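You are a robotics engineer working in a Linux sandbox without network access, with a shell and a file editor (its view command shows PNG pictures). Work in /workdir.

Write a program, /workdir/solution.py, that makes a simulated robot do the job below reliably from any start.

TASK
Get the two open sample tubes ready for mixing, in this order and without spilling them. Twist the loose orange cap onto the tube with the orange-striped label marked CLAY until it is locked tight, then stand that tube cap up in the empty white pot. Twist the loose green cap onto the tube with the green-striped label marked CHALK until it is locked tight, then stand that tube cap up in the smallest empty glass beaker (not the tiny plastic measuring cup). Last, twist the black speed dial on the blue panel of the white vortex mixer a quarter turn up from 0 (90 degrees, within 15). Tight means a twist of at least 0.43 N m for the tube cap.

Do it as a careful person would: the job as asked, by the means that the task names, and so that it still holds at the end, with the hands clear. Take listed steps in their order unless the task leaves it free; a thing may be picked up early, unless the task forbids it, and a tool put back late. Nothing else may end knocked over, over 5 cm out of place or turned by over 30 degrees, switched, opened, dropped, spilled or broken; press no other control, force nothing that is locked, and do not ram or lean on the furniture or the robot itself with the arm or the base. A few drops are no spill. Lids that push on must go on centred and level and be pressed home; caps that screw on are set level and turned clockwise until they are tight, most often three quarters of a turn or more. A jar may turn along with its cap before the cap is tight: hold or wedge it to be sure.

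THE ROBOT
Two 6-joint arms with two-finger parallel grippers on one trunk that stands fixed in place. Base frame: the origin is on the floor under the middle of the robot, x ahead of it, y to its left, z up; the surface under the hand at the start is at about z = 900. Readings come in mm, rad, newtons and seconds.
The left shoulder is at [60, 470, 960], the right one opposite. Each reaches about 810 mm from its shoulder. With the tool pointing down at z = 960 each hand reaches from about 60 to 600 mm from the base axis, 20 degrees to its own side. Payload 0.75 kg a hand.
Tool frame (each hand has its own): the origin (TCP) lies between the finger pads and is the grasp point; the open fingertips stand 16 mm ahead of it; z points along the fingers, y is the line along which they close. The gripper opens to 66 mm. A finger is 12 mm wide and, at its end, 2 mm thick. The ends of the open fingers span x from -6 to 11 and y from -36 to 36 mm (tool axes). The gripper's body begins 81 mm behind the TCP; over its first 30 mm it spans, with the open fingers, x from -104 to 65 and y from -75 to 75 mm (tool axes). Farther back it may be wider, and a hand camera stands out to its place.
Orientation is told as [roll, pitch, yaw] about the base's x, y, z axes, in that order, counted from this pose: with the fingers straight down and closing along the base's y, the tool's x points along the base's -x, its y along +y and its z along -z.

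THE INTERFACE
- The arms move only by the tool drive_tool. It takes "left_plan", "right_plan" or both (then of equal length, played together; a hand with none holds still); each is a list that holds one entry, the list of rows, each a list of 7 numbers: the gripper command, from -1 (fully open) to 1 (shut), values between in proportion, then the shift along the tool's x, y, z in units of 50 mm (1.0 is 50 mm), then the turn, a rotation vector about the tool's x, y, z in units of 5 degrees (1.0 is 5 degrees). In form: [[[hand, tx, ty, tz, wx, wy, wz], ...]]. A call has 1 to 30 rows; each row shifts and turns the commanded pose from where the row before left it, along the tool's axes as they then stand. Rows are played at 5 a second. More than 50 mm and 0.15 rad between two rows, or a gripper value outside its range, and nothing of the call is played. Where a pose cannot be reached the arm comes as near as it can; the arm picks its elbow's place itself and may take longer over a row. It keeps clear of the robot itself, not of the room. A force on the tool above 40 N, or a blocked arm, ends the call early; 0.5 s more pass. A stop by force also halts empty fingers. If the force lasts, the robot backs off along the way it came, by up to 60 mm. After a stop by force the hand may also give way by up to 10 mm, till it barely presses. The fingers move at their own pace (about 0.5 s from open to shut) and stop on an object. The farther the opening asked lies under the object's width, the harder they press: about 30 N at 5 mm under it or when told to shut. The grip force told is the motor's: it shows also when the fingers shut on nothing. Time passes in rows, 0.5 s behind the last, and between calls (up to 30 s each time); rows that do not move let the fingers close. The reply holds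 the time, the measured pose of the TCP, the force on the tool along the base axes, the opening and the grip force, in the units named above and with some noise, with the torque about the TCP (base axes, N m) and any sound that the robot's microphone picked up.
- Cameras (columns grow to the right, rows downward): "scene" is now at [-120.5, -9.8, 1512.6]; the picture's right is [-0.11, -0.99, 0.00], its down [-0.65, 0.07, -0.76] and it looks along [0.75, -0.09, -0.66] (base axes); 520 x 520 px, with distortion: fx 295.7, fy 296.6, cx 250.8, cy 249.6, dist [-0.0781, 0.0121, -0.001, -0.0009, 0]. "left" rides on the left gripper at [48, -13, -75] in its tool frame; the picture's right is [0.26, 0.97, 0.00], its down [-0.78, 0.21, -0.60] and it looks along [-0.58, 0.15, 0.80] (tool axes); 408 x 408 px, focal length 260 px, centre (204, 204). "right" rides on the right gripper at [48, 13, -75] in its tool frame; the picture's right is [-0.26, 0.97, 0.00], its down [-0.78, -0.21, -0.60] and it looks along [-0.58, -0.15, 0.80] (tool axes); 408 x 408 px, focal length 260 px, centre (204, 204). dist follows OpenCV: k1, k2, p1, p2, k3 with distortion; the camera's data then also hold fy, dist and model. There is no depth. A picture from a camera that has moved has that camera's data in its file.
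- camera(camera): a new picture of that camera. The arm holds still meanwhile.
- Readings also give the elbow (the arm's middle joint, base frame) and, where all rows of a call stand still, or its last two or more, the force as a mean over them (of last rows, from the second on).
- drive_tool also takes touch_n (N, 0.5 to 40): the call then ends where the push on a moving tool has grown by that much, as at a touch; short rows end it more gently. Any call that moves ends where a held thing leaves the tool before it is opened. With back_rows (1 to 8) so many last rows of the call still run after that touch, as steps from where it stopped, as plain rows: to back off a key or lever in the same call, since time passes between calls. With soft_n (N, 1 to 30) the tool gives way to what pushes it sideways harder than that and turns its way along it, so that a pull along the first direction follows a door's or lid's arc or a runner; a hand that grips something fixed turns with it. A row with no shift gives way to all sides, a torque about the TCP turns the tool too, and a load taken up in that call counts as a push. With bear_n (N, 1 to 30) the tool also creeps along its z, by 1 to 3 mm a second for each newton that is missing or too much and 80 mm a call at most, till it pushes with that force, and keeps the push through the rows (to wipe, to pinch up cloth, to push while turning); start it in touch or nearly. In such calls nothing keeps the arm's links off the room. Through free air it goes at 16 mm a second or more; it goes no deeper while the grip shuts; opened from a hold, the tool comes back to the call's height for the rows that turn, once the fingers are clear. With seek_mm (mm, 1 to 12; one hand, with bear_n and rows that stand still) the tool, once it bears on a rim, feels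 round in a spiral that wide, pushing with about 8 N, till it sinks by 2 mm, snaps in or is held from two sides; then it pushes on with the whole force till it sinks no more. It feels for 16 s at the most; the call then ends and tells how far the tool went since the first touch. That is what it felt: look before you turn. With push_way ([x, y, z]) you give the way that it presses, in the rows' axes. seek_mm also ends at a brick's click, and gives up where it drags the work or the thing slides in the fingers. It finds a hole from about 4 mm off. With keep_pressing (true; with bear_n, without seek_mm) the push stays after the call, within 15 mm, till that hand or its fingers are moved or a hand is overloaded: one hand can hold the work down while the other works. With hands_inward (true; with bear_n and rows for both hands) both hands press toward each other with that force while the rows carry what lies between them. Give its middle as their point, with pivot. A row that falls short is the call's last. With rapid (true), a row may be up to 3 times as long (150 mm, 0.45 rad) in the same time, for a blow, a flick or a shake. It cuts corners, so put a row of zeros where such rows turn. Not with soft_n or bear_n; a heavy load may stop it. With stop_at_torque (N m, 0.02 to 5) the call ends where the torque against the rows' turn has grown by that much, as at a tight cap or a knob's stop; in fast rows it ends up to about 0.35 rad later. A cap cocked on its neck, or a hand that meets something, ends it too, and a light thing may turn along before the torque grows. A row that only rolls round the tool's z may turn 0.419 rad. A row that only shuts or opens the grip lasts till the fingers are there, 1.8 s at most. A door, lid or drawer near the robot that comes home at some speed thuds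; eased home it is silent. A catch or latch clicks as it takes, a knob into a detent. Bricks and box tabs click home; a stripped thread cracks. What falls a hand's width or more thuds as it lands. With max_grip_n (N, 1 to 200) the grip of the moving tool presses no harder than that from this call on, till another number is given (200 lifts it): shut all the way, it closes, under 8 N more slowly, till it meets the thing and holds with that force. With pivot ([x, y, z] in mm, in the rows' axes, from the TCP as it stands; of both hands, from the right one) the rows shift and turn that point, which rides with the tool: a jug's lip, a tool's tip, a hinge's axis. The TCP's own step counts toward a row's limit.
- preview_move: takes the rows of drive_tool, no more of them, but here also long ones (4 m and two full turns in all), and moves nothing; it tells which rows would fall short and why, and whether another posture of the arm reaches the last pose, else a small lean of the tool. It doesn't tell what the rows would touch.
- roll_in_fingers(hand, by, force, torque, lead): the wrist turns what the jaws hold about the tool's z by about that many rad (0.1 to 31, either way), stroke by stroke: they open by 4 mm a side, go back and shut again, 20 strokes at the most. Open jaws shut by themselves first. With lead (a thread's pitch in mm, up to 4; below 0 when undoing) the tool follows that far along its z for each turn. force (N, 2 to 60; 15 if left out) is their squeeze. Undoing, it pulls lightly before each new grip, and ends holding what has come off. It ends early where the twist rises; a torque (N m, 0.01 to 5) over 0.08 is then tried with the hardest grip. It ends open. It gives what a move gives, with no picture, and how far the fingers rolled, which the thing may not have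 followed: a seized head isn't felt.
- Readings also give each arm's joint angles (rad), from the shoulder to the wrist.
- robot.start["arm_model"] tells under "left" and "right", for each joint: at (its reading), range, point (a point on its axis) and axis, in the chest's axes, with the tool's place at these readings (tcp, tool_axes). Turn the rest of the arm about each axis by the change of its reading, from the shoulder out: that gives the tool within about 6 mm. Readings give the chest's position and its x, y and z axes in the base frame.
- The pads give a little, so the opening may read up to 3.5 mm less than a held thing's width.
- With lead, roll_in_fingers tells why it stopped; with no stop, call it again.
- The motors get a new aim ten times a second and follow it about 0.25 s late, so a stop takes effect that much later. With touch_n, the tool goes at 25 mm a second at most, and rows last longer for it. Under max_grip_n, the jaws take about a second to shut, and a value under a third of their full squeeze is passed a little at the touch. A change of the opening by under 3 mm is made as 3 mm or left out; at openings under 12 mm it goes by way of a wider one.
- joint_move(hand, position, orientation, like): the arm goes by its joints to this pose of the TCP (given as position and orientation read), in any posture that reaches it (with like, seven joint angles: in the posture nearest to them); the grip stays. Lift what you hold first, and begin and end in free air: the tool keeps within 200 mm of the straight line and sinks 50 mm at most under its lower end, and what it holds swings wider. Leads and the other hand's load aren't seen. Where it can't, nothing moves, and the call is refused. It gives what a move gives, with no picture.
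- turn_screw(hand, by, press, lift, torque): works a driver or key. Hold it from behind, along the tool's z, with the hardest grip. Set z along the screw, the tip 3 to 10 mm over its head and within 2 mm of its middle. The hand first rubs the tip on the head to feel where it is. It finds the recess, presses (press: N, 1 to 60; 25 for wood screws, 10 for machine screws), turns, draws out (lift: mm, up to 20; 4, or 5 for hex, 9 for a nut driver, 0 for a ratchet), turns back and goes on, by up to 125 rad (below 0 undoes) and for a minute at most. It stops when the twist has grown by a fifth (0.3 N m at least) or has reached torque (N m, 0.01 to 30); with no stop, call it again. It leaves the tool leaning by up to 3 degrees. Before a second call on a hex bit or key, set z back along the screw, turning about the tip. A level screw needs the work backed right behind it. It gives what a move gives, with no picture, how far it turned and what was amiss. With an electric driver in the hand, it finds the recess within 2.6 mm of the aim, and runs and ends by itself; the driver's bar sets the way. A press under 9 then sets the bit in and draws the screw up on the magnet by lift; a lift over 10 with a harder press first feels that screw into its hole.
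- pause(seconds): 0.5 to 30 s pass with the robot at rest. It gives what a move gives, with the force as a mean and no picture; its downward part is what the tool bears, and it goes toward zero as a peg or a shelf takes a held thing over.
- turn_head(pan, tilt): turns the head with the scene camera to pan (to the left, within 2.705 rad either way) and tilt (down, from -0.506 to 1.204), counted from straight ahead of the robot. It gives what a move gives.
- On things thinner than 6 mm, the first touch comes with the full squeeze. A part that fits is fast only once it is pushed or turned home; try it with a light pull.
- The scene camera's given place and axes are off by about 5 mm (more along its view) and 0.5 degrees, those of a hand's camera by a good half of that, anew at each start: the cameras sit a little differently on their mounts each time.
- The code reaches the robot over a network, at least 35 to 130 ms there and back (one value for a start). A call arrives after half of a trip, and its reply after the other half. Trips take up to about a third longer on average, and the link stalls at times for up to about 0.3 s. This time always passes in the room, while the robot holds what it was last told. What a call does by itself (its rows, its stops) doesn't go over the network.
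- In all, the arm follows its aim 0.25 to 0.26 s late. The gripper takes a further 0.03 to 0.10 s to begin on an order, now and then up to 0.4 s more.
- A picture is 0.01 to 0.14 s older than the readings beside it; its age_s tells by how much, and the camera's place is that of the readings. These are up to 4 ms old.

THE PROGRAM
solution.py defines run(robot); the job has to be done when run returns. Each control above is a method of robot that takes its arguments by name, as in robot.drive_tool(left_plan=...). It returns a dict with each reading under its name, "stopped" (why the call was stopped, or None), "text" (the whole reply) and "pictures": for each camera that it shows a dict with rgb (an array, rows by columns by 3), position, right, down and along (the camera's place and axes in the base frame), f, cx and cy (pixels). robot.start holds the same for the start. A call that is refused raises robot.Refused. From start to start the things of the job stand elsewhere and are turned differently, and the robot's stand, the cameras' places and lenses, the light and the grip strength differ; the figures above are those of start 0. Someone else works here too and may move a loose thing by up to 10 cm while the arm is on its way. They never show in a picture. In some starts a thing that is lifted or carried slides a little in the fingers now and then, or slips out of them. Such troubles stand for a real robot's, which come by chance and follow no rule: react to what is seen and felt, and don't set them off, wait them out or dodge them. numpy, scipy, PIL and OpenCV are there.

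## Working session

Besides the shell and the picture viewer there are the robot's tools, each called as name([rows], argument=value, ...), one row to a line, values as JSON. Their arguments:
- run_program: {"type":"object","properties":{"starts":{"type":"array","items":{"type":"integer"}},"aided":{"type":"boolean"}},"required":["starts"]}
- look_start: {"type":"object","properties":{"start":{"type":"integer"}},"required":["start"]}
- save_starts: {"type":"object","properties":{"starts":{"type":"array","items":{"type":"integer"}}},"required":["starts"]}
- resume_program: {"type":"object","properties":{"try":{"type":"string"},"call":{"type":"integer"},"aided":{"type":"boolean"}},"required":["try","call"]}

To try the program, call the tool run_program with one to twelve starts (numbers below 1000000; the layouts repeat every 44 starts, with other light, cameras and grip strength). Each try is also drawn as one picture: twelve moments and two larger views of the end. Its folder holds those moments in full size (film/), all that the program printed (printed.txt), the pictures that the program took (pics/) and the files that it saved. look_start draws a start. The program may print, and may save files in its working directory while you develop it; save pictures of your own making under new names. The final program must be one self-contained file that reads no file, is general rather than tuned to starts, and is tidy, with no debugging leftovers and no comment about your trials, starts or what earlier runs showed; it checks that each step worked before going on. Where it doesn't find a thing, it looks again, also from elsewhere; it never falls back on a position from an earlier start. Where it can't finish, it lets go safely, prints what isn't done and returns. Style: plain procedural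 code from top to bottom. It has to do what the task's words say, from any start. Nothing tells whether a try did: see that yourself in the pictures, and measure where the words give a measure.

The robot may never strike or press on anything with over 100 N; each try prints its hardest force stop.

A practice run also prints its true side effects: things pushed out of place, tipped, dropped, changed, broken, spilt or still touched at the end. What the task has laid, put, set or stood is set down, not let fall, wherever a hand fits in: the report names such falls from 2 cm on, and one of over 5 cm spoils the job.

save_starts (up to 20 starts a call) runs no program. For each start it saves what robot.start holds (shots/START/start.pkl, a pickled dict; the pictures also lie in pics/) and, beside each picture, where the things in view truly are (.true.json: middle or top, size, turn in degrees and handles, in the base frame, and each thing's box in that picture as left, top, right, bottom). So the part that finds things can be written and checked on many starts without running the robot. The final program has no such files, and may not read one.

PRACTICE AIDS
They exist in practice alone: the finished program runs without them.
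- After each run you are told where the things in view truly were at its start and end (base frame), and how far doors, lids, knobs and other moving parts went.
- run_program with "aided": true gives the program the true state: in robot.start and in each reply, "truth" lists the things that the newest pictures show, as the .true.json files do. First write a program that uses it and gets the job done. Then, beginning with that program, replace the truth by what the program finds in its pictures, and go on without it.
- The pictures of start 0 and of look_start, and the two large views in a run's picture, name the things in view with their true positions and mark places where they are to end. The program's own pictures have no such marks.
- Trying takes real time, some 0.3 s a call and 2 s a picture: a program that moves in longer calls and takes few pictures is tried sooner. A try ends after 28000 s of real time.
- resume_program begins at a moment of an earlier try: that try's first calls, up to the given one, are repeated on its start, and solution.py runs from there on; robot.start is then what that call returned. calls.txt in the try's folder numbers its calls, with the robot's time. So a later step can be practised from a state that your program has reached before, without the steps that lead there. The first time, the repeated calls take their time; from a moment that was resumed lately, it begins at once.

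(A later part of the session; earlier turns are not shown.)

run_program(starts=[9138,9139,9140,9141,9142,9143,9144,9145,9146,9147,9148,9149])

```text
start 9138: the program ran to its end; ended at 521 s after 294 calls; force stops 0; side effects: none; picture: runs/052_start9138/film.png
truly, at the start (base frame, mm): sample tube middle [304.0, -185.0, 955.0], turned 1.0 degrees; rod pot middle [539.0, -261.0, 945.0], turned -103.0 degrees; sample tube middle [360.0, -40.0, 955.0], turned 93.0 degrees; small beaker middle [671.0, -154.0, 936.0], turned -135.0 degrees; vortex speed dial middle [593.0, 108.0, 953.0], turned to 0.0 degrees (shut 0.0, open 180.0); tube cap middle [350.0, -140.0, 906.0], turned -90.0 degrees; heat dial middle [559.0, 420.0, 951.0], turned to 0.0 degrees (shut 0.0, open 180.0); tube cap middle [350.0, 20.0, 906.0], turned -90.0 degrees; beaker with blue crystals middle [580.0, 535.0, 947.0], turned -90.0 degrees; stir dial middle [559.0, 320.0, 951.0], turned to 0.0 degrees (shut 0.0, open 180.0); tube cap middle [341.0, -540.0, 993.0], turned -110.0 degrees; measuring cup middle [542.0, -345.0, 919.0], turned -90.0 degrees; glass beaker middle [408.0, -487.0, 945.0], turned -115.0 degrees; large beaker middle [595.0, 640.0, 956.0], turned -90.0 degrees; sample tube middle [341.0, -540.0, 948.0], turned -110.0 degrees; hotplate stirrer middle [653.0, 370.0, 945.0], turned -90.0 degrees
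truly, at the end (base frame, mm): sample tube middle [538.0, -260.0, 959.0], turned -23.0 degrees; rod pot middle [539.0, -261.0, 945.0], turned -103.0 degrees; sample tube middle [673.0, -155.0, 959.0], turned 61.0 degrees; small beaker middle [671.0, -154.0, 936.0], turned -135.0 degrees; vortex speed dial middle [594.0, 107.0, 953.0], turned to 90.6 degrees (shut 0.0, open 180.0); tube cap middle [341.0, -540.0, 993.0], turned -110.0 degrees; sample tube middle [341.0, -540.0, 948.0], turned -110.0 degrees; glass beaker middle [408.0, -487.0, 945.0], turned -115.0 degrees; rubber stopper middle [403.0, -503.0, 922.0], turned -90.0 degrees; tube cap middle [538.0, -260.0, 1011.0], turned -72.0 degrees; heat dial middle [559.0, 420.0, 951.0], turned to 0.0 degrees (shut 0.0, open 180.0); rate key middle [514.0, -557.0, 945.0], slid to -0.0 (shut 0.0, open 2.0); stir dial middle [559.0, 320.0, 951.0], turned to 0.0 degrees (shut 0.0, open 180.0); volume key middle [514.0, -581.0, 945.0], slid to -0.0 (shut 0.0, open 2.0); measuring cup middle [542.0, -345.0, 919.0], turned -90.0 degrees; steel nut middle [369.0, -640.0, 902.0], turned -75.0 degrees
truly, parts that move: vortex speed dial turns from 0 (shut) to 180 (open) degrees: 0 at the start, 0 to 90.6 on the way, 90.6 at the end; heat dial turns from 0 (shut) to 180 (open) degrees: 0 at the start, 0 to 0 on the way, 0 at the end; stir dial turns from 0 (shut) to 180 (open) degrees: 0 at the start, 0 to 0 on the way, 0 at the end; rate key slides from 0 (shut) to 2 (open) mm: -0 at the start, -0 to -0 on the way, -0 at the end; stop key slides from 0 (shut) to 2 (open) mm: -0 at the start, -0 to -0 on the way, -0 at the end; run key slides from 0 (shut) to 2 (open) mm: -0 at the start, -0 to -0 on the way, -0 at the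 end; vortex cup slides from 0 (shut) to 4 (open) mm: -0 at the start, -0 to -0 on the way, -0 at the end; volume key slides from 0 (shut) to 2 (open) mm: -0 at the start, -0 to -0 on the way, -0 at the end
Done.

start 9139: the program ran to its end; ended at 554 s after 288 calls; force stops 0; side effects: none; picture: runs/052_start9139/film.png
truly, at the start (base frame, mm): sample tube middle [432.0, -66.0, 955.0], turned -60.0 degrees; rod pot middle [693.0, -145.0, 945.0], turned -130.0 degrees; sample tube middle [425.0, 164.0, 955.0], turned -26.0 degrees; small beaker middle [568.0, -92.0, 936.0], turned 63.0 degrees; vortex speed dial middle [643.0, 108.0, 953.0], turned to 0.0 degrees (shut 0.0, open 180.0); tube cap middle [400.0, -140.0, 906.0], turned -90.0 degrees; tube cap middle [400.0, 20.0, 906.0], turned -90.0 degrees
truly, at the end (base frame, mm): sample tube middle [692.0, -144.0, 959.0], turned -107.0 degrees; rod pot middle [693.0, -145.0, 945.0], turned -130.0 degrees; sample tube middle [569.0, -92.0, 959.0], turned -77.0 degrees; small beaker middle [568.0, -92.0, 936.0], turned 63.0 degrees; vortex speed dial middle [643.0, 108.0, 953.0], turned to 88.5 degrees (shut 0.0, open 180.0); tube cap middle [391.0, -540.0, 993.0], turned -110.0 degrees; sample tube middle [391.0, -540.0, 948.0], turned -110.0 degrees; glass beaker middle [458.0, -487.0, 945.0], turned -115.0 degrees; steel nut middle [419.0, -640.0, 902.0], turned -75.0 degrees; heat dial middle [609.0, 420.0, 951.0], turned to 0.0 degrees (shut 0.0, open 180.0); stir dial middle [609.0, 320.0, 951.0], turned to 0.0 degrees (shut 0.0, open 180.0); measuring cup middle [592.0, -345.0, 919.0], turned -90.0 degrees
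truly, parts that move: vortex speed dial turns from 0 (shut) to 180 (open) degrees: 0 at the start, 0 to 88.5 on the way, 88.5 at the end; heat dial turns from 0 (shut) to 180 (open) degrees: 0 at the start, 0 to 0 on the way, 0 at the end; stir dial turns from 0 (shut) to 180 (open) degrees: 0 at the start, 0 to 0 on the way, 0 at the end; rate key slides from 0 (shut) to 2 (open) mm: -0 at the start, -0 to -0 on the way, -0 at the end; volume key slides from 0 (shut) to 2 (open) mm: -0 at the start, -0 to -0 on the way, -0 at the end; stop key slides from 0 (shut) to 2 (open) mm: -0 at the start, -0 to -0 on the way, -0 at the end; vortex cup slides from 0 (shut) to 4 (open) mm: -0 at the start, -0 to -0 on the way, -0 at the end; dial turns from 0 (shut) to 355 (open) degrees: 0 at the start, 0 to 0 on the way, 0 at the end
Done.

start 9140: the program ran to its end; ended at 572 s after 290 calls; force stops 0; side effects: none; picture: runs/052_start9140/film.png
truly, at the start (base frame, mm): sample tube middle [340.0, -31.0, 955.0], turned -40.0 degrees; rod pot middle [510.0, -28.0, 945.0], turned 167.0 degrees; sample tube middle [484.0, 49.0, 955.0], turned 174.0 degrees; small beaker middle [666.0, -67.0, 936.0], turned 20.0 degrees; vortex speed dial middle [593.0, 158.0, 953.0], turned to 0.0 degrees (shut 0.0, open 180.0); tube cap middle [341.0, -490.0, 993.0], turned -110.0 degrees; sample tube middle [341.0, -490.0, 948.0], turned -110.0 degrees; glass beaker middle [408.0, -437.0, 945.0], turned -115.0 degrees; rubber stopper middle [403.0, -453.0, 922.0], turned -90.0 degrees; steel nut middle [369.0, -590.0, 902.0], turned -75.0 degrees; tube cap middle [350.0, 70.0, 906.0], turned -90.0 degrees; rate key middle [514.0, -507.0, 945.0],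 slid to -0.0 (shut 0.0, open 2.0); volume key middle [514.0, -531.0, 945.0], slid to -0.0 (shut 0.0, open 2.0); stop key middle [514.0, -555.0, 945.0], slid to -0.0 (shut 0.0, open 2.0); run key middle [514.0, -579.0, 945.0], slid to -0.0 (shut 0.0, open 2.0); syringe tip cap middle [390.0, -672.0, 908.0], turned -90.0 degrees
truly, at the end (base frame, mm): sample tube middle [512.0, -28.0, 959.0], turned -79.0 degrees; rod pot middle [510.0, -28.0, 945.0], turned 167.0 degrees; sample tube middle [661.0, -67.0, 959.0], turned 131.0 degrees; small beaker middle [666.0, -67.0, 936.0], turned 20.0 degrees; vortex speed dial middle [593.0, 157.0, 953.0], turned to 90.1 degrees (shut 0.0, open 180.0); tube cap middle [341.0, -490.0, 993.0], turned -110.0 degrees; sample tube middle [341.0, -490.0, 948.0], turned -110.0 degrees; glass beaker middle [408.0, -437.0, 945.0], turned -115.0 degrees; rubber stopper middle [403.0, -453.0, 922.0], turned -90.0 degrees; steel nut middle [369.0, -590.0, 902.0], turned -75.0 degrees; rate key middle [514.0, -507.0, 945.0], slid to -0.0 (shut 0.0, open 2.0); stir dial middle [559.0, 370.0, 951.0], turned to 0.0 degrees (shut 0.0, open 180.0); volume key middle [514.0, -531.0, 945.0], slid to -0.0 (shut 0.0, open 2.0); heat dial middle [559.0, 470.0, 951.0], turned to 0.0 degrees (shut 0.0, open 180.0); stop key middle [514.0, -555.0, 945.0], slid to -0.0 (shut 0.0, open 2.0); run key middle [514.0, -579.0, 945.0], slid to -0.0 (shut 0.0, open 2.0)
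truly, parts that move: vortex speed dial turns from 0 (shut) to 180 (open) degrees: 0 at the start, 0 to 90.1 on the way, 90.1 at the end; rate key slides from 0 (shut) to 2 (open) mm: -0 at the start, -0 to -0 on the way, -0 at the end; volume key slides from 0 (shut) to 2 (open) mm: -0 at the start, -0 to -0 on the way, -0 at the end; stop key slides from 0 (shut) to 2 (open) mm: -0 at the start, -0 to -0 on the way, -0 at the end; run key slides from 0 (shut) to 2 (open) mm: -0 at the start, -0 to -0 on the way, -0 at the end; stir dial turns from 0 (shut) to 180 (open) degrees: 0 at the start, 0 to 0 on the way, 0 at the end; heat dial turns from 0 (shut) to 180 (open) degrees: 0 at the start, 0 to 0 on the way, 0 at the end; vortex cup slides from 0 (shut) to 4 (open) mm: -0 at the start, -0 to -0 on the way, -0 at the end
Done.

start 9141: the program ran to its end; ended at 542 s after 294 calls; force stops 0; side effects: none; picture: runs/052_start9141/film.png
truly, at the start (base frame, mm): sample tube middle [422.0, -234.0, 955.0], turned 41.0 degrees; rod pot middle [520.0, -37.0, 945.0], turned -82.0 degrees; sample tube middle [381.0, 120.0, 955.0], turned -101.0 degrees; small beaker middle [673.0, 68.0, 936.0], turned -12.0 degrees; vortex speed dial middle [593.0, 158.0, 953.0], turned to 0.0 degrees (shut 0.0, open 180.0); tube cap middle [350.0, 70.0, 906.0], turned -90.0 degrees; tube cap middle [350.0, -90.0, 906.0], turned -90.0 degrees; measuring cup middle [542.0, -295.0, 919.0], turned -90.0 degrees; glass beaker middle [408.0, -437.0, 945.0], turned -115.0 degrees; vortex cup middle [673.0, 180.0, 994.0], slid to -0.0 (shut 0.0, open 4.0); stir dial middle [559.0, 370.0, 951.0], turned to 0.0 degrees (shut 0.0, open 180.0); vortex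 mixer middle [658.0, 180.0, 941.0], turned -90.0 degrees
truly, at the end (base frame, mm): sample tube middle [519.0, -37.0, 959.0], turned 33.0 degrees; rod pot middle [520.0, -37.0, 945.0], turned -82.0 degrees; sample tube middle [680.0, 65.0, 959.0], turned -178.0 degrees; small beaker middle [673.0, 68.0, 936.0], turned -12.0 degrees; vortex speed dial middle [594.0, 157.0, 953.0], turned to 90.8 degrees (shut 0.0, open 180.0); tube cap middle [341.0, -490.0, 993.0], turned -110.0 degrees; sample tube middle [341.0, -490.0, 948.0], turned -110.0 degrees; glass beaker middle [408.0, -437.0, 945.0], turned -115.0 degrees; rubber stopper middle [403.0, -453.0, 922.0], turned -90.0 degrees; rate key middle [514.0, -507.0, 945.0], slid to -0.0 (shut 0.0, open 2.0); steel nut middle [369.0, -590.0, 902.0], turned -75.0 degrees; volume key middle [514.0, -531.0, 945.0], slid to -0.0 (shut 0.0, open 2.0); stir dial middle [559.0, 370.0, 951.0], turned to 0.0 degrees (shut 0.0, open 180.0); heat dial middle [559.0, 470.0, 951.0], turned to 0.0 degrees (shut 0.0, open 180.0); stop key middle [514.0, -555.0, 945.0], slid to -0.0 (shut 0.0, open 2.0); run key middle [514.0, -579.0, 945.0], slid to -0.0 (shut 0.0, open 2.0)
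truly, parts that move: vortex speed dial turns from 0 (shut) to 180 (open) degrees: 0 at the start, 0 to 90.8 on the way, 90.8 at the end; vortex cup slides from 0 (shut) to 4 (open) mm: -0 at the start, -0 to -0 on the way, -0 at the end; stir dial turns from 0 (shut) to 180 (open) degrees: 0 at the start, 0 to 0 on the way, 0 at the end; rate key slides from 0 (shut) to 2 (open) mm: -0 at the start, -0 to -0 on the way, -0 at the end; volume key slides from 0 (shut) to 2 (open) mm: -0 at the start, -0 to -0 on the way, -0 at the end; heat dial turns from 0 (shut) to 180 (open) degrees: 0 at the start, 0 to 0 on the way, 0 at the end; stop key slides from 0 (shut) to 2 (open) mm: -0 at the start, -0 to -0 on the way, -0 at the end; run key slides from 0 (shut) to 2 (open) mm: -0 at the start, -0 to -0 on the way, -0 at the end
Done.

start 9142: the program ran to its end; ended at 525 s after 275 calls; force stops 0; side effects: none; picture: runs/052_start9142/film.png
truly, at the start (base frame, mm): sample tube middle [344.0, -165.0, 955.0], turned -5.0 degrees; rod pot middle [643.0, -142.0, 945.0], turned -149.0 degrees; sample tube middle [447.0, 51.0, 955.0], turned 110.0 degrees; small beaker middle [595.0, -13.0, 936.0], turned 98.0 degrees; vortex speed dial middle [593.0, 158.0, 953.0], turned to 0.0 degrees (shut 0.0, open 180.0); tube cap middle [350.0, 70.0, 906.0], turned -90.0 degrees; tube cap middle [350.0, -90.0, 906.0], turned -90.0 degrees; tube cap middle [341.0, -490.0, 993.0], turned -110.0 degrees; glass beaker middle [408.0, -437.0, 945.0], turned -115.0 degrees; measuring cup middle [542.0, -295.0, 919.0], turned -90.0 degrees; sample tube middle [341.0, -490.0, 948.0], turned -110.0 degrees
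truly, at the end (base frame, mm): sample tube middle [644.0, -140.0, 959.0], turned -43.0 degrees; rod pot middle [643.0, -142.0, 945.0], turned -149.0 degrees; sample tube middle [597.0, -16.0, 959.0], turned 91.0 degrees; small beaker middle [595.0, -13.0, 936.0], turned 98.0 degrees; vortex speed dial middle [593.0, 157.0, 953.0], turned to 87.8 degrees (shut 0.0, open 180.0); tube cap middle [341.0, -490.0, 993.0], turned -110.0 degrees; sample tube middle [341.0, -490.0, 948.0], turned -110.0 degrees; glass beaker middle [408.0, -437.0, 945.0], turned -115.0 degrees; rubber stopper middle [403.0, -454.0, 922.0], turned -90.0 degrees; rate key middle [514.0, -507.0, 945.0], slid to -0.0 (shut 0.0, open 2.0); steel nut middle [369.0, -590.0, 902.0], turned -75.0 degrees; volume key middle [514.0, -531.0, 945.0], slid to -0.0 (shut 0.0, open 2.0); stir dial middle [559.0, 370.0, 951.0], turned to 0.0 degrees (shut 0.0, open 180.0); heat dial middle [559.0, 470.0, 951.0], turned to 0.0 degrees (shut 0.0, open 180.0); stop key middle [514.0, -555.0, 945.0], slid to -0.0 (shut 0.0, open 2.0); run key middle [514.0, -579.0, 945.0], slid to -0.0 (shut 0.0, open 2.0)
truly, parts that move: vortex speed dial turns from 0 (shut) to 180 (open) degrees: 0 at the start, 0 to 87.8 on the way, 87.8 at the end; stir dial turns from 0 (shut) to 180 (open) degrees: 0 at the start, 0 to 0 on the way, 0 at the end; heat dial turns from 0 (shut) to 180 (open) degrees: 0 at the start, 0 to 0 on the way, 0 at the end; rate key slides from 0 (shut) to 2 (open) mm: -0 at the start, -0 to -0 on the way, -0 at the end; volume key slides from 0 (shut) to 2 (open) mm: -0 at the start, -0 to -0 on the way, -0 at the end; stop key slides from 0 (shut) to 2 (open) mm: -0 at the start, -0 to -0 on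 the way, -0 at the end; run key slides from 0 (shut) to 2 (open) mm: -0 at the start, -0 to -0 on the way, -0 at the end; vortex cup slides from 0 (shut) to 4 (open) mm: -0 at the start, -0 to -0 on the way, -0 at the end
Done.

start 9143: the program ran to its end; ended at 563 s after 312 calls; force stops 0; side effects: none; picture: runs/052_start9143/film.png
truly, at the start (base frame, mm): sample tube middle [503.0, -167.0, 955.0], turned -167.0 degrees; rod pot middle [631.0, -251.0, 945.0], turned 159.0 degrees; sample tube middle [452.0, -104.0, 955.0], turned -106.0 degrees; small beaker middle [657.0, -160.0, 936.0], turned -100.0 degrees; vortex speed dial middle [593.0, 58.0, 953.0], turned to 0.0 degrees (shut 0.0, open 180.0); tube cap middle [350.0, -190.0, 906.0], turned -90.0 degrees; tube cap middle [350.0, -30.0, 906.0], turned -90.0 degrees; heat dial middle [559.0, 370.0, 951.0], turned to 0.0 degrees (shut 0.0, open 180.0); beaker with blue crystals middle [580.0, 485.0, 947.0], turned -90.0 degrees; large beaker middle [595.0, 590.0, 956.0], turned -90.0 degrees; stir dial middle [559.0, 270.0, 951.0], turned to 0.0 degrees (shut 0.0, open 180.0); measuring cup middle [542.0, -395.0, 919.0], turned -90.0 degrees; glass beaker middle [408.0, -537.0, 945.0], turned -115.0 degrees; tube cap middle [341.0, -590.0, 993.0], turned -110.0 degrees
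truly, at the end (base frame, mm): sample tube middle [633.0, -250.0, 959.0], turned 161.0 degrees; rod pot middle [631.0, -251.0, 945.0], turned 159.0 degrees; sample tube middle [655.0, -157.0, 959.0], turned -156.0 degrees; small beaker middle [657.0, -160.0, 936.0], turned -100.0 degrees; vortex speed dial middle [593.0, 58.0, 953.0], turned to 88.4 degrees (shut 0.0, open 180.0); tube cap middle [341.0, -590.0, 993.0], turned -110.0 degrees; glass beaker middle [408.0, -537.0, 945.0], turned -115.0 degrees; sample tube middle [341.0, -590.0, 948.0], turned -110.0 degrees; rubber stopper middle [403.0, -553.0, 922.0], turned -90.0 degrees; heat dial middle [559.0, 370.0, 951.0], turned to 0.0 degrees (shut 0.0, open 180.0); measuring cup middle [542.0, -395.0, 919.0], turned -90.0 degrees; stir dial middle [559.0, 270.0, 951.0], turned to 0.0 degrees (shut 0.0, open 180.0); rate key middle [514.0, -607.0, 945.0], slid to -0.0 (shut 0.0, open 2.0); beaker with blue crystals middle [580.0, 485.0, 947.0], turned -90.0 degrees; volume key middle [514.0, -631.0, 945.0], slid to -0.0 (shut 0.0, open 2.0); tube cap middle [633.0, -250.0, 1011.0], turned 116.0 degrees
truly, parts that move: vortex speed dial turns from 0 (shut) to 180 (open) degrees: 0 at the start, 0 to 88.4 on the way, 88.4 at the end; heat dial turns from 0 (shut) to 180 (open) degrees: 0 at the start, 0 to 0 on the way, 0 at the end; stir dial turns from 0 (shut) to 180 (open) degrees: 0 at the start, 0 to 0 on the way, 0 at the end; rate key slides from 0 (shut) to 2 (open) mm: -0 at the start, -0 to -0 on the way, -0 at the end; volume key slides from 0 (shut) to 2 (open) mm: -0 at the start, -0 to -0 on the way, -0 at the end; stop key slides from 0 (shut) to 2 (open) mm: -0 at the start, -0 to -0 on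 the way, -0 at the end; vortex cup slides from 0 (shut) to 4 (open) mm: -0 at the start, -0 to -0 on the way, -0 at the end; run key slides from 0 (shut) to 2 (open) mm: -0 at the start, -0 to -0 on the way, -0 at the end
Done.

start 9144: the program ran to its end; ended at 506 s after 289 calls; force stops 0; side effects: none; picture: runs/052_start9144/film.png
truly, at the start (base frame, mm): sample tube middle [383.0, -246.0, 955.0], turned 52.0 degrees; rod pot middle [579.0, -197.0, 945.0], turned 79.0 degrees; sample tube middle [470.0, 232.0, 955.0], turned -127.0 degrees; small beaker middle [596.0, 50.0, 936.0], turned 125.0 degrees; vortex speed dial middle [593.0, 158.0, 953.0], turned to 0.0 degrees (shut 0.0, open 180.0); tube cap middle [350.0, -90.0, 906.0], turned -90.0 degrees; tube cap middle [350.0, 70.0, 906.0], turned -90.0 degrees; measuring cup middle [542.0, -295.0, 919.0], turned -90.0 degrees; glass beaker middle [408.0, -437.0, 945.0], turned -115.0 degrees; stir dial middle [559.0, 370.0, 951.0], turned to 0.0 degrees (shut 0.0, open 180.0)
truly, at the end (base frame, mm): sample tube middle [578.0, -191.0, 959.0], turned 38.0 degrees; rod pot middle [579.0, -197.0, 945.0], turned 79.0 degrees; sample tube middle [599.0, 49.0, 959.0], turned -157.0 degrees; small beaker middle [596.0, 50.0, 936.0], turned 125.0 degrees; vortex speed dial middle [593.0, 158.0, 953.0], turned to 88.0 degrees (shut 0.0, open 180.0); tube cap middle [341.0, -490.0, 993.0], turned -110.0 degrees; sample tube middle [341.0, -490.0, 948.0], turned -110.0 degrees; glass beaker middle [408.0, -437.0, 945.0], turned -115.0 degrees; rubber stopper middle [403.0, -453.0, 922.0], turned -90.0 degrees; steel nut middle [369.0, -590.0, 902.0], turned -75.0 degrees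; rate key middle [514.0, -507.0, 945.0], slid to -0.0 (shut 0.0, open 2.0); stir dial middle [559.0, 370.0, 951.0], turned to 0.0 degrees (shut 0.0, open 180.0); volume key middle [514.0, -531.0, 945.0], slid to -0.0 (shut 0.0, open 2.0); heat dial middle [559.0, 470.0, 951.0], turned to 0.0 degrees (shut 0.0, open 180.0); stop key middle [514.0, -555.0, 945.0], slid to -0.0 (shut 0.0, open 2.0); run key middle [514.0, -579.0, 945.0], slid to -0.0 (shut 0.0, open 2.0)
truly, parts that move: vortex speed dial turns from 0 (shut) to 180 (open) degrees: 0 at the start, 0 to 88 on the way, 88 at the end; stir dial turns from 0 (shut) to 180 (open) degrees: 0 at the start, 0 to 0 on the way, 0 at the end; heat dial turns from 0 (shut) to 180 (open) degrees: 0 at the start, 0 to 0 on the way, 0 at the end; rate key slides from 0 (shut) to 2 (open) mm: -0 at the start, -0 to -0 on the way, -0 at the end; volume key slides from 0 (shut) to 2 (open) mm: -0 at the start, -0 to -0 on the way, -0 at the end; stop key slides from 0 (shut) to 2 (open) mm: -0 at the start, -0 to -0 on the way, -0 at the end; run key slides from 0 (shut) to 2 (open) mm: -0 at the start, -0 to -0 on the way, -0 at the end; vortex cup slides from 0 (shut) to 4 (open) mm: -0 at the start, -0 to -0 on the way, -0 at the end
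Done.

start 9145: the program ran to its end; ended at 566 s after 312 calls; force stops 0; side effects: none; picture: runs/052_start9145/film.png
truly, at the start (base frame, mm): sample tube middle [480.0, -240.0, 955.0], turned 80.0 degrees; rod pot middle [750.0, -206.0, 945.0], turned 90.0 degrees; sample tube middle [478.0, -71.0, 955.0], turned 29.0 degrees; small beaker middle [615.0, -84.0, 936.0], turned -110.0 degrees; vortex speed dial middle [643.0, 108.0, 953.0], turned to 0.0 degrees (shut 0.0, open 180.0); tube cap middle [400.0, -140.0, 906.0], turned -90.0 degrees; tube cap middle [400.0, 20.0, 906.0], turned -90.0 degrees; heat dial middle [609.0, 420.0, 951.0], turned to 0.0 degrees (shut 0.0, open 180.0); tube cap middle [391.0, -540.0, 993.0], turned -110.0 degrees; stir dial middle [609.0, 320.0, 951.0], turned to 0.0 degrees (shut 0.0, open 180.0); beaker with blue crystals middle [630.0, 535.0, 947.0], turned -90.0 degrees; glass beaker middle [458.0, -487.0, 945.0], turned -115.0 degrees; measuring cup middle [592.0, -345.0, 919.0], turned -90.0 degrees; sample tube middle [391.0, -540.0, 948.0], turned -110.0 degrees; large beaker middle [645.0, 640.0, 956.0], turned -90.0 degrees
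truly, at the end (base frame, mm): sample tube middle [749.0, -208.0, 959.0], turned 87.0 degrees; rod pot middle [750.0, -206.0, 945.0], turned 90.0 degrees; sample tube middle [615.0, -86.0, 959.0], turned 2.0 degrees; small beaker middle [615.0, -84.0, 936.0], turned -110.0 degrees; vortex speed dial middle [643.0, 108.0, 953.0], turned to 89.3 degrees (shut 0.0, open 180.0); tube cap middle [391.0, -540.0, 993.0], turned -110.0 degrees; sample tube middle [391.0, -540.0, 948.0], turned -110.0 degrees; glass beaker middle [458.0, -487.0, 945.0], turned -115.0 degrees; rubber stopper middle [453.0, -504.0, 922.0], turned -90.0 degrees; steel nut middle [419.0, -640.0, 902.0], turned -75.0 degrees; heat dial middle [609.0, 420.0, 951.0], turned to 0.0 degrees (shut 0.0, open 180.0); stir dial middle [609.0, 320.0, 951.0], turned to 0.0 degrees (shut 0.0, open 180.0); measuring cup middle [592.0, -345.0, 919.0], turned -90.0 degrees
truly, parts that move: vortex speed dial turns from 0 (shut) to 180 (open) degrees: 0 at the start, 0 to 89.3 on the way, 89.3 at the end; heat dial turns from 0 (shut) to 180 (open) degrees: 0 at the start, 0 to 0 on the way, 0 at the end; stir dial turns from 0 (shut) to 180 (open) degrees: 0 at the start, 0 to 0 on the way, 0 at the end; rate key slides from 0 (shut) to 2 (open) mm: -0 at the start, -0 to -0 on the way, -0 at the end; volume key slides from 0 (shut) to 2 (open) mm: -0 at the start, -0 to -0 on the way, -0 at the end; stop key slides from 0 (shut) to 2 (open) mm: -0 at the start, -0 to -0 on the way, -0 at the end; vortex cup slides from 0 (shut) to 4 (open) mm: -0 at the start, -0 to -0 on the way, -0 at the end; dial turns from 0 (shut) to 355 (open) degrees: 0 at the start, 0 to 0 on the way, 0 at the end
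Done.

start 9146: the program ran to its end; ended at 534 s after 297 calls; force stops 0; side effects: none; picture: runs/052_start9146/film.png
truly, at the start (base frame, mm): sample tube middle [375.0, 49.0, 955.0], turned -4.0 degrees; rod pot middle [564.0, -133.0, 945.0], turned -37.0 degrees; sample tube middle [470.0, 111.0, 955.0], turned 161.0 degrees; small beaker middle [577.0, 12.0, 936.0], turned -102.0 degrees; vortex speed dial middle [593.0, 208.0, 953.0], turned to 0.0 degrees (shut 0.0, open 180.0); tube cap middle [341.0, -440.0, 993.0], turned -110.0 degrees; sample tube middle [341.0, -440.0, 948.0], turned -110.0 degrees; glass beaker middle [408.0, -387.0, 945.0], turned -115.0 degrees; rubber stopper middle [403.0, -403.0, 922.0], turned -90.0 degrees; steel nut middle [369.0, -540.0, 902.0], turned -75.0 degrees; tube cap middle [350.0, 120.0, 906.0], turned -90.0 degrees; volume key middle [514.0, -481.0, 945.0], slid to -0.0 (shut 0.0, open 2.0); rate key middle [514.0, -457.0, 945.0], slid to -0.0 (shut 0.0, open 2.0); stop key middle [514.0, -505.0, 945.0], slid to -0.0 (shut 0.0, open 2.0); run key middle [514.0, -529.0, 945.0], slid to -0.0 (shut 0.0, open 2.0); syringe tip cap middle [390.0, -622.0, 908.0], turned -90.0 degrees
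truly, at the end (base frame, mm): sample tube middle [563.0, -133.0, 959.0], turned -42.0 degrees; rod pot middle [564.0, -133.0, 945.0], turned -37.0 degrees; sample tube middle [577.0, 13.0, 959.0], turned 141.0 degrees; small beaker middle [577.0, 12.0, 936.0], turned -102.0 degrees; vortex speed dial middle [593.0, 207.0, 953.0], turned to 88.7 degrees (shut 0.0, open 180.0); tube cap middle [341.0, -440.0, 993.0], turned -110.0 degrees; sample tube middle [341.0, -440.0, 948.0], turned -110.0 degrees; glass beaker middle [408.0, -387.0, 945.0], turned -115.0 degrees; rubber stopper middle [403.0, -403.0, 922.0], turned -90.0 degrees; steel nut middle [369.0, -540.0, 902.0], turned -75.0 degrees; rate key middle [514.0, -457.0, 945.0], slid to -0.0 (shut 0.0, open 2.0); volume key middle [514.0, -481.0, 945.0], slid to -0.0 (shut 0.0, open 2.0); stop key middle [514.0, -505.0, 945.0], slid to -0.0 (shut 0.0, open 2.0); stir dial middle [559.0, 420.0, 951.0], turned to 0.0 degrees (shut 0.0, open 180.0); run key middle [514.0, -529.0, 945.0], slid to -0.0 (shut 0.0, open 2.0); syringe tip cap middle [390.0, -622.0, 908.0], turned -90.0 degrees
truly, parts that move: vortex speed dial turns from 0 (shut) to 180 (open) degrees: 0 at the start, 0 to 88.7 on the way, 88.7 at the end; volume key slides from 0 (shut) to 2 (open) mm: -0 at the start, -0 to -0 on the way, -0 at the end; rate key slides from 0 (shut) to 2 (open) mm: -0 at the start, -0 to -0 on the way, -0 at the end; stop key slides from 0 (shut) to 2 (open) mm: -0 at the start, -0 to -0 on the way, -0 at the end; run key slides from 0 (shut) to 2 (open) mm: -0 at the start, -0 to -0 on the way, -0 at the end; stir dial turns from 0 (shut) to 180 (open) degrees: 0 at the start, 0 to 0 on the way, 0 at the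 end; vortex cup slides from 0 (shut) to 4 (open) mm: -0 at the start, -0 to -0 on the way, -0 at the end; heat dial turns from 0 (shut) to 180 (open) degrees: 0 at the start, 0 to 0 on the way, 0 at the end
Done.

start 9147: the program ran to its end; ended at 554 s after 315 calls; force stops 0; side effects: none; picture: runs/052_start9147/film.png
truly, at the start (base frame, mm): sample tube middle [511.0, -253.0, 955.0], turned -59.0 degrees; rod pot middle [623.0, -297.0, 945.0], turned -148.0 degrees; sample tube middle [486.0, -74.0, 955.0], turned -75.0 degrees; small beaker middle [713.0, -156.0, 936.0], turned 99.0 degrees; vortex speed dial middle [643.0, 8.0, 953.0], turned to 0.0 degrees (shut 0.0, open 180.0); tube cap middle [400.0, -240.0, 906.0], turned -90.0 degrees; tube cap middle [400.0, -80.0, 906.0], turned -90.0 degrees; beaker with blue crystals middle [630.0, 435.0, 947.0], turned -90.0 degrees; heat dial middle [609.0, 320.0, 951.0], turned to 0.0 degrees (shut 0.0, open 180.0); large beaker middle [645.0, 540.0, 956.0], turned -90.0 degrees
truly, at the end (base frame, mm): sample tube middle [620.0, -296.0, 959.0], turned -79.0 degrees; rod pot middle [623.0, -297.0, 945.0], turned -149.0 degrees; sample tube middle [714.0, -157.0, 959.0], turned -112.0 degrees; small beaker middle [713.0, -156.0, 936.0], turned 99.0 degrees; vortex speed dial middle [642.0, 9.0, 953.0], turned to 91.5 degrees (shut 0.0, open 180.0); tube cap middle [391.0, -640.0, 993.0], turned -110.0 degrees; sample tube middle [391.0, -640.0, 948.0], turned -110.0 degrees; glass beaker middle [458.0, -587.0, 945.0], turned -115.0 degrees; tube cap middle [620.0, -296.0, 1011.0], turned 73.0 degrees; heat dial middle [609.0, 320.0, 951.0], turned to 0.0 degrees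 (shut 0.0, open 180.0); measuring cup middle [592.0, -445.0, 919.0], turned -90.0 degrees; beaker with blue crystals middle [630.0, 435.0, 947.0], turned -90.0 degrees
truly, parts that move: vortex speed dial turns from 0 (shut) to 180 (open) degrees: 0 at the start, 0 to 91.5 on the way, 91.5 at the end; heat dial turns from 0 (shut) to 180 (open) degrees: 0 at the start, 0 to 0 on the way, 0 at the end; stir dial turns from 0 (shut) to 180 (open) degrees: 0 at the start, 0 to 0 on the way, 0 at the end; vortex cup slides from 0 (shut) to 4 (open) mm: -0 at the start, -0 to -0 on the way, -0 at the end; dial turns from 0 (shut) to 355 (open) degrees: 0 at the start, 0 to 0 on the way, 0 at the end; syringe drawer slides from 0 (shut) to 340 (open) mm: 0 at the start, 0 to 0 on the way, 0 at the end
Done.

start 9148: the program ran to its end; ended at 472 s after 264 calls; force stops 0; side effects: none; picture: runs/052_start9148/film.png
truly, at the start (base frame, mm): sample tube middle [362.0, -133.0, 955.0], turned -67.0 degrees; rod pot middle [527.0, -318.0, 945.0], turned 112.0 degrees; sample tube middle [400.0, -57.0, 955.0], turned -123.0 degrees; small beaker middle [657.0, -130.0, 936.0], turned 153.0 degrees; vortex speed dial middle [593.0, 58.0, 953.0], turned to 0.0 degrees (shut 0.0, open 180.0); tube cap middle [350.0, -190.0, 906.0], turned -90.0 degrees; tube cap middle [350.0, -30.0, 906.0], turned -90.0 degrees; heat dial middle [559.0, 370.0, 951.0], turned to 0.0 degrees (shut 0.0, open 180.0); beaker with blue crystals middle [580.0, 485.0, 947.0], turned -90.0 degrees; large beaker middle [595.0, 590.0, 956.0], turned -90.0 degrees; stir dial middle [559.0, 270.0, 951.0], turned to 0.0 degrees (shut 0.0, open 180.0); measuring cup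 middle [542.0, -395.0, 919.0], turned -90.0 degrees; glass beaker middle [408.0, -537.0, 945.0], turned -115.0 degrees; tube cap middle [341.0, -590.0, 993.0], turned -110.0 degrees
truly, at the end (base frame, mm): sample tube middle [526.0, -316.0, 959.0], turned -107.0 degrees; rod pot middle [527.0, -318.0, 945.0], turned 112.0 degrees; sample tube middle [657.0, -128.0, 959.0], turned -161.0 degrees; small beaker middle [657.0, -130.0, 936.0], turned 153.0 degrees; vortex speed dial middle [593.0, 57.0, 953.0], turned to 88.9 degrees (shut 0.0, open 180.0); tube cap middle [341.0, -590.0, 993.0], turned -110.0 degrees; tube cap middle [526.0, -316.0, 1011.0], turned 113.0 degrees; glass beaker middle [408.0, -537.0, 945.0], turned -115.0 degrees; sample tube middle [341.0, -590.0, 948.0], turned -110.0 degrees; rubber stopper middle [403.0, -554.0, 922.0], turned -90.0 degrees; heat dial middle [559.0, 370.0, 951.0], turned to 0.0 degrees (shut 0.0, open 180.0); measuring cup middle [542.0, -395.0, 919.0], turned -90.0 degrees; stir dial middle [559.0, 270.0, 951.0], turned to 0.0 degrees (shut 0.0, open 180.0); beaker with blue crystals middle [580.0, 485.0, 947.0], turned -90.0 degrees; rate key middle [514.0, -607.0, 945.0], slid to -0.0 (shut 0.0, open 2.0); volume key middle [514.0, -631.0, 945.0], slid to -0.0 (shut 0.0, open 2.0)
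truly, parts that move: vortex speed dial turns from 0 (shut) to 180 (open) degrees: 0 at the start, 0 to 88.9 on the way, 88.9 at the end; heat dial turns from 0 (shut) to 180 (open) degrees: 0 at the start, 0 to 0 on the way, 0 at the end; stir dial turns from 0 (shut) to 180 (open) degrees: 0 at the start, 0 to 0 on the way, 0 at the end; rate key slides from 0 (shut) to 2 (open) mm: -0 at the start, -0 to -0 on the way, -0 at the end; volume key slides from 0 (shut) to 2 (open) mm: -0 at the start, -0 to -0 on the way, -0 at the end; stop key slides from 0 (shut) to 2 (open) mm: -0 at the start, -0 to -0 on the way, -0 at the end; vortex cup slides from 0 (shut) to 4 (open) mm: -0 at the start, -0 to -0 on the way, -0 at the end; run key slides from 0 (shut) to 2 (open) mm: -0 at the start, -0 to -0 on the way, -0 at the end
Done.

start 9149: the program ran to its end; ended at 523 s after 290 calls; force stops 0; side effects: none; picture: runs/052_start9149/film.png
truly, at the start (base frame, mm): sample tube middle [409.0, -18.0, 955.0], turned 169.0 degrees; rod pot middle [569.0, 7.0, 945.0], turned 103.0 degrees; sample tube middle [357.0, 39.0, 955.0], turned -120.0 degrees; small beaker middle [670.0, -74.0, 936.0], turned 13.0 degrees; vortex speed dial middle [593.0, 208.0, 953.0], turned to 0.0 degrees (shut 0.0, open 180.0); tube cap middle [341.0, -440.0, 993.0], turned -110.0 degrees; sample tube middle [341.0, -440.0, 948.0], turned -110.0 degrees; glass beaker middle [408.0, -387.0, 945.0], turned -115.0 degrees; rubber stopper middle [403.0, -403.0, 922.0], turned -90.0 degrees; steel nut middle [369.0, -540.0, 902.0], turned -75.0 degrees; tube cap middle [350.0, 120.0, 906.0], turned -90.0 degrees; rate key middle [514.0, -457.0, 945.0],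 slid to -0.0 (shut 0.0, open 2.0); volume key middle [514.0, -481.0, 945.0], slid to -0.0 (shut 0.0, open 2.0); stop key middle [514.0, -505.0, 945.0], slid to -0.0 (shut 0.0, open 2.0); run key middle [514.0, -529.0, 945.0], slid to -0.0 (shut 0.0, open 2.0); syringe tip cap middle [390.0, -622.0, 908.0], turned -90.0 degrees
truly, at the end (base frame, mm): sample tube middle [567.0, 10.0, 959.0], turned 152.0 degrees; rod pot middle [569.0, 7.0, 945.0], turned 103.0 degrees; sample tube middle [671.0, -73.0, 959.0], turned -147.0 degrees; small beaker middle [670.0, -74.0, 936.0], turned 13.0 degrees; vortex speed dial middle [593.0, 207.0, 953.0], turned to 88.5 degrees (shut 0.0, open 180.0); tube cap middle [341.0, -440.0, 993.0], turned -110.0 degrees; sample tube middle [341.0, -440.0, 948.0], turned -110.0 degrees; glass beaker middle [408.0, -387.0, 945.0], turned -115.0 degrees; rubber stopper middle [403.0, -403.0, 922.0], turned -90.0 degrees; steel nut middle [369.0, -540.0, 902.0], turned -75.0 degrees; rate key middle [514.0, -457.0, 945.0], slid to -0.0 (shut 0.0, open 2.0); volume key middle [514.0, -481.0, 945.0], slid to -0.0 (shut 0.0, open 2.0); stop key middle [514.0, -505.0, 945.0], slid to -0.0 (shut 0.0, open 2.0); run key middle [514.0, -529.0, 945.0], slid to -0.0 (shut 0.0, open 2.0); stir dial middle [559.0, 420.0, 951.0], turned to 0.0 degrees (shut 0.0, open 180.0); syringe tip cap middle [390.0, -622.0, 908.0], turned -90.0 degrees
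truly, parts that move: vortex speed dial turns from 0 (shut) to 180 (open) degrees: 0 at the start, 0 to 88.5 on the way, 88.5 at the end; rate key slides from 0 (shut) to 2 (open) mm: -0 at the start, -0 to -0 on the way, -0 at the end; volume key slides from 0 (shut) to 2 (open) mm: -0 at the start, -0 to -0 on the way, -0 at the end; stop key slides from 0 (shut) to 2 (open) mm: -0 at the start, -0 to -0 on the way, -0 at the end; run key slides from 0 (shut) to 2 (open) mm: -0 at the start, -0 to -0 on the way, -0 at the end; stir dial turns from 0 (shut) to 180 (open) degrees: 0 at the start, 0 to 0 on the way, 0 at the end; vortex cup slides from 0 (shut) to 4 (open) mm: -0 at the start, -0 to -0 on the way, -0 at the end; heat dial turns from 0 (shut) to 180 (open) degrees: 0 at the start, 0 to 0 on the way, 0 at the end
Done.
```

View /workdir/runs/052_start9141/film.png

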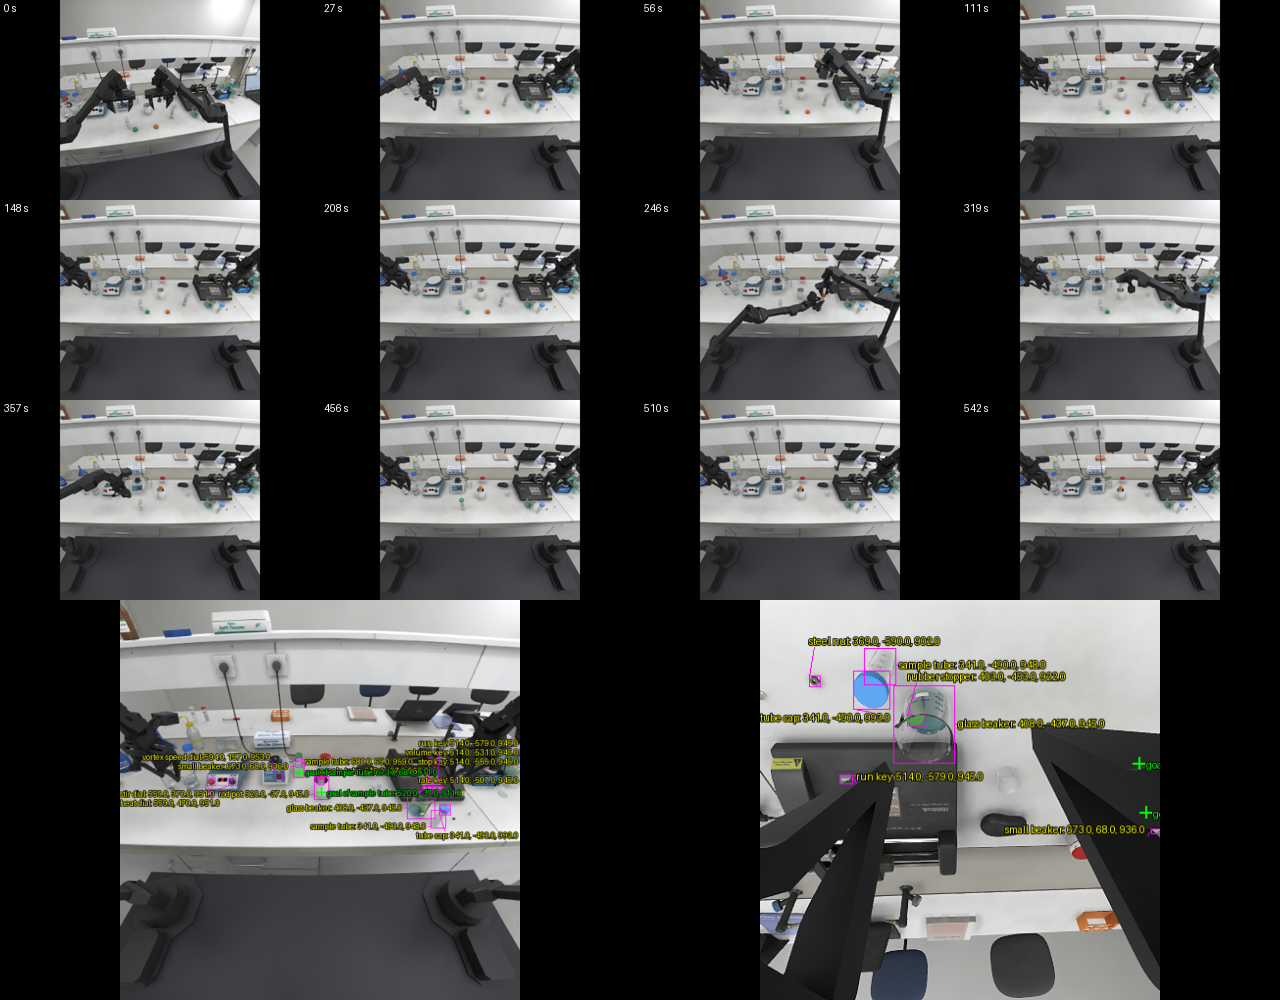

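```bash
cd /workdir && md5sum solution.py && for d in runs/052_*; do echo "$d: $(cat $d/printed.txt | tr '\n' '|')"; done; ls runs/052_start9141 runs/052_start9141/film; grep -n -i "torque" runs/052_start9141/calls.txt | cut -c1-260 | head -20
```

```text
08fe6a6e361fbff6a64bca1a89b60675  solution.py
runs/052_start9138: Done.|
runs/052_start9139: Done.|
runs/052_start9140: Done.|
runs/052_start9141: Done.|
runs/052_start9142: Done.|
runs/052_start9143: Done.|
runs/052_start9144: Done.|
runs/052_start9145: Done.|
runs/052_start9146: Done.|
runs/052_start9147: Done.|
runs/052_start9148: Done.|
runs/052_start9149: Done.|
runs/052_start9141:
calls.txt
film
film.png
pics
printed.txt
solution.py

runs/052_start9141/film:
00_0s.png
01_27s.png
02_56s.png
03_111s.png
04_148s.png
05_208s.png
06_246s.png
07_319s.png
08_357s.png
09_456s.png
10_510s.png
11_542s.png
```

```bash
cd /workdir && cat > /tmp/ends.py <<'E'
import glob, cv2, numpy as np
tiles=[]
for d in sorted(glob.glob('runs/052_*')):
    f=sorted(glob.glob(d+'/film/*.png'))[-1]
    im=cv2.imread(f)
    c=im[170:310,170:370]
    c=cv2.resize(c,None,fx=2.2,fy=2.2,interpolation=cv2.INTER_CUBIC)
    cv2.putText(c,d[-4:],(5,20),0,0.6,(0,0,255),2)
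    tiles.append(c)
cv2.imwrite('/tmp/ends052.png',np.vstack([np.hstack(tiles[i:i+3]) for i in range(0,12,3)]))
E
python /tmp/ends.py; sed -n 150,175p runs/052_start9141/calls.txt | cut -c1-200
```

```text
150 305.8 s drive_tool
151 305.9 s camera
152 308.0 s drive_tool
153 309.0 s drive_tool
154 311.0 s drive_tool
155 311.9 s drive_tool
156 314.7 s drive_tool
157 315.5 s drive_tool
158 316.6 s drive_tool
159 317.4 s drive_tool
160 317.5 s camera
161 319.3 s drive_tool
162 320.6 s drive_tool
163 322.8 s drive_tool
164 323.7 s drive_tool
165 324.6 s drive_tool
166 325.4 s drive_tool
167 327.3 s drive_tool
168 328.5 s drive_tool
169 328.6 s camera
170 330.6 s drive_tool
171 336.9 s drive_tool
172 337.0 s camera
173 337.1 s camera
174 341.9 s drive_tool
175 343.7 s drive_tool
```

View /tmp/ends052.png

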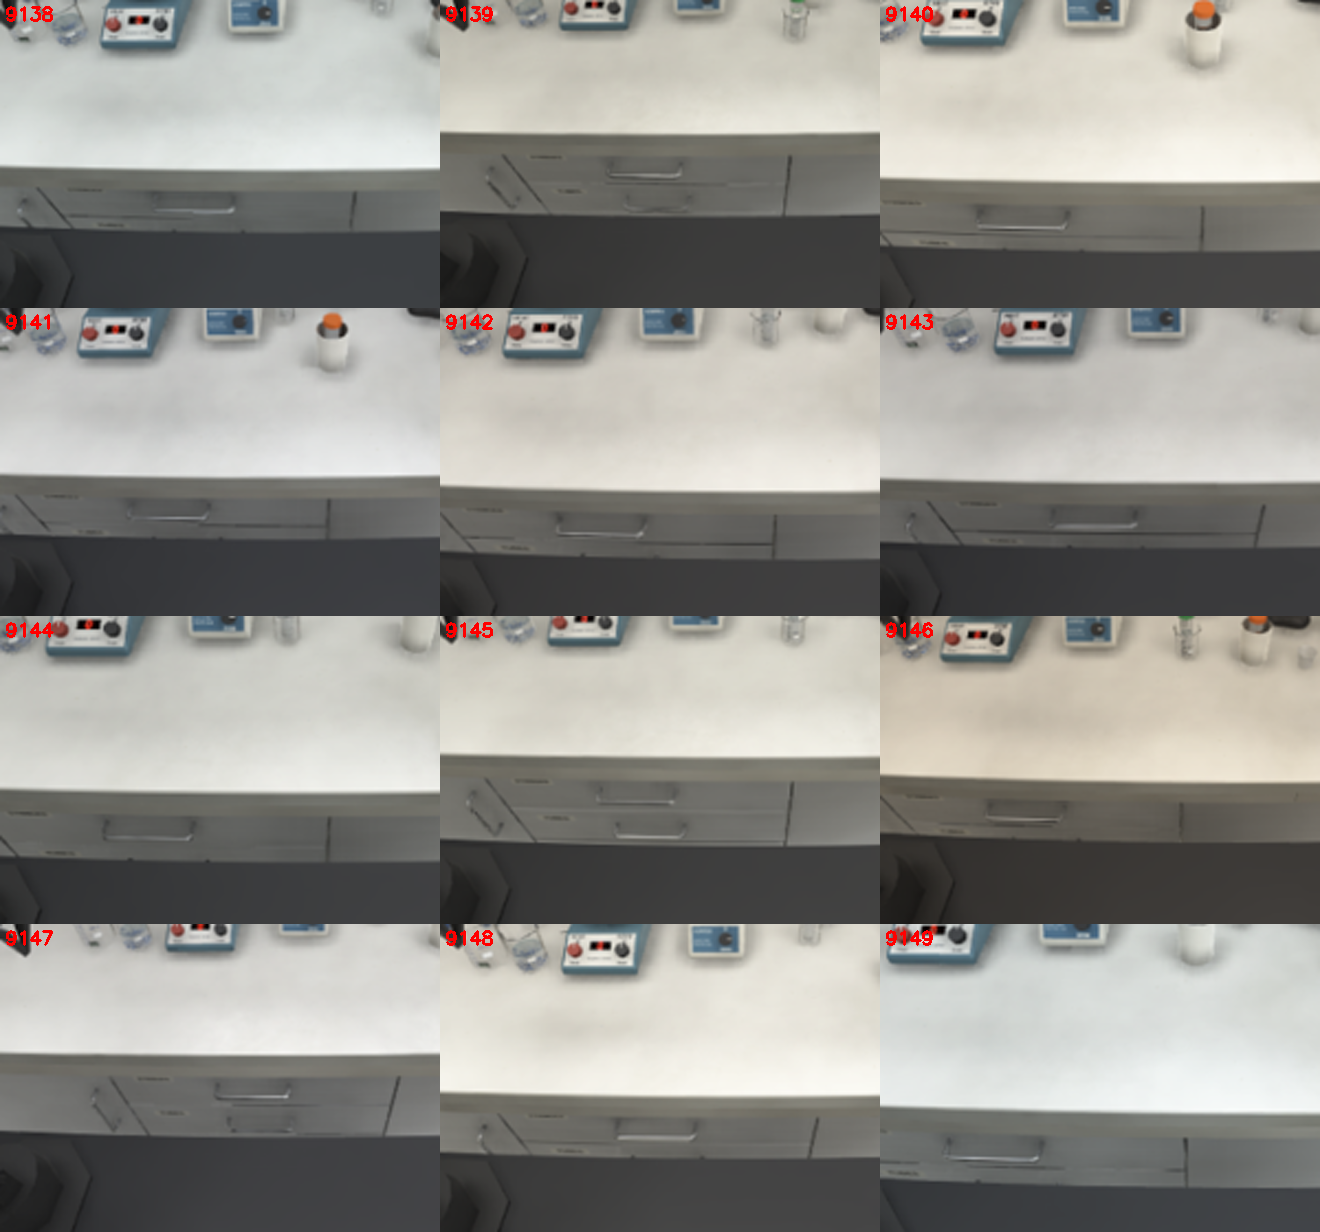

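```bash
cd /workdir && sed -i 's/c=im\[170:310,170:370\]/c=im[125:210,260:420]/; s/fx=2.2,fy=2.2/fx=2.8,fy=2.8/' /tmp/ends.py && python /tmp/ends.py && python -c "
import cv2;print(cv2.imread('runs/052_start9141/film/11_542s.png').shape)"
```

```text
(400, 640, 3)
```

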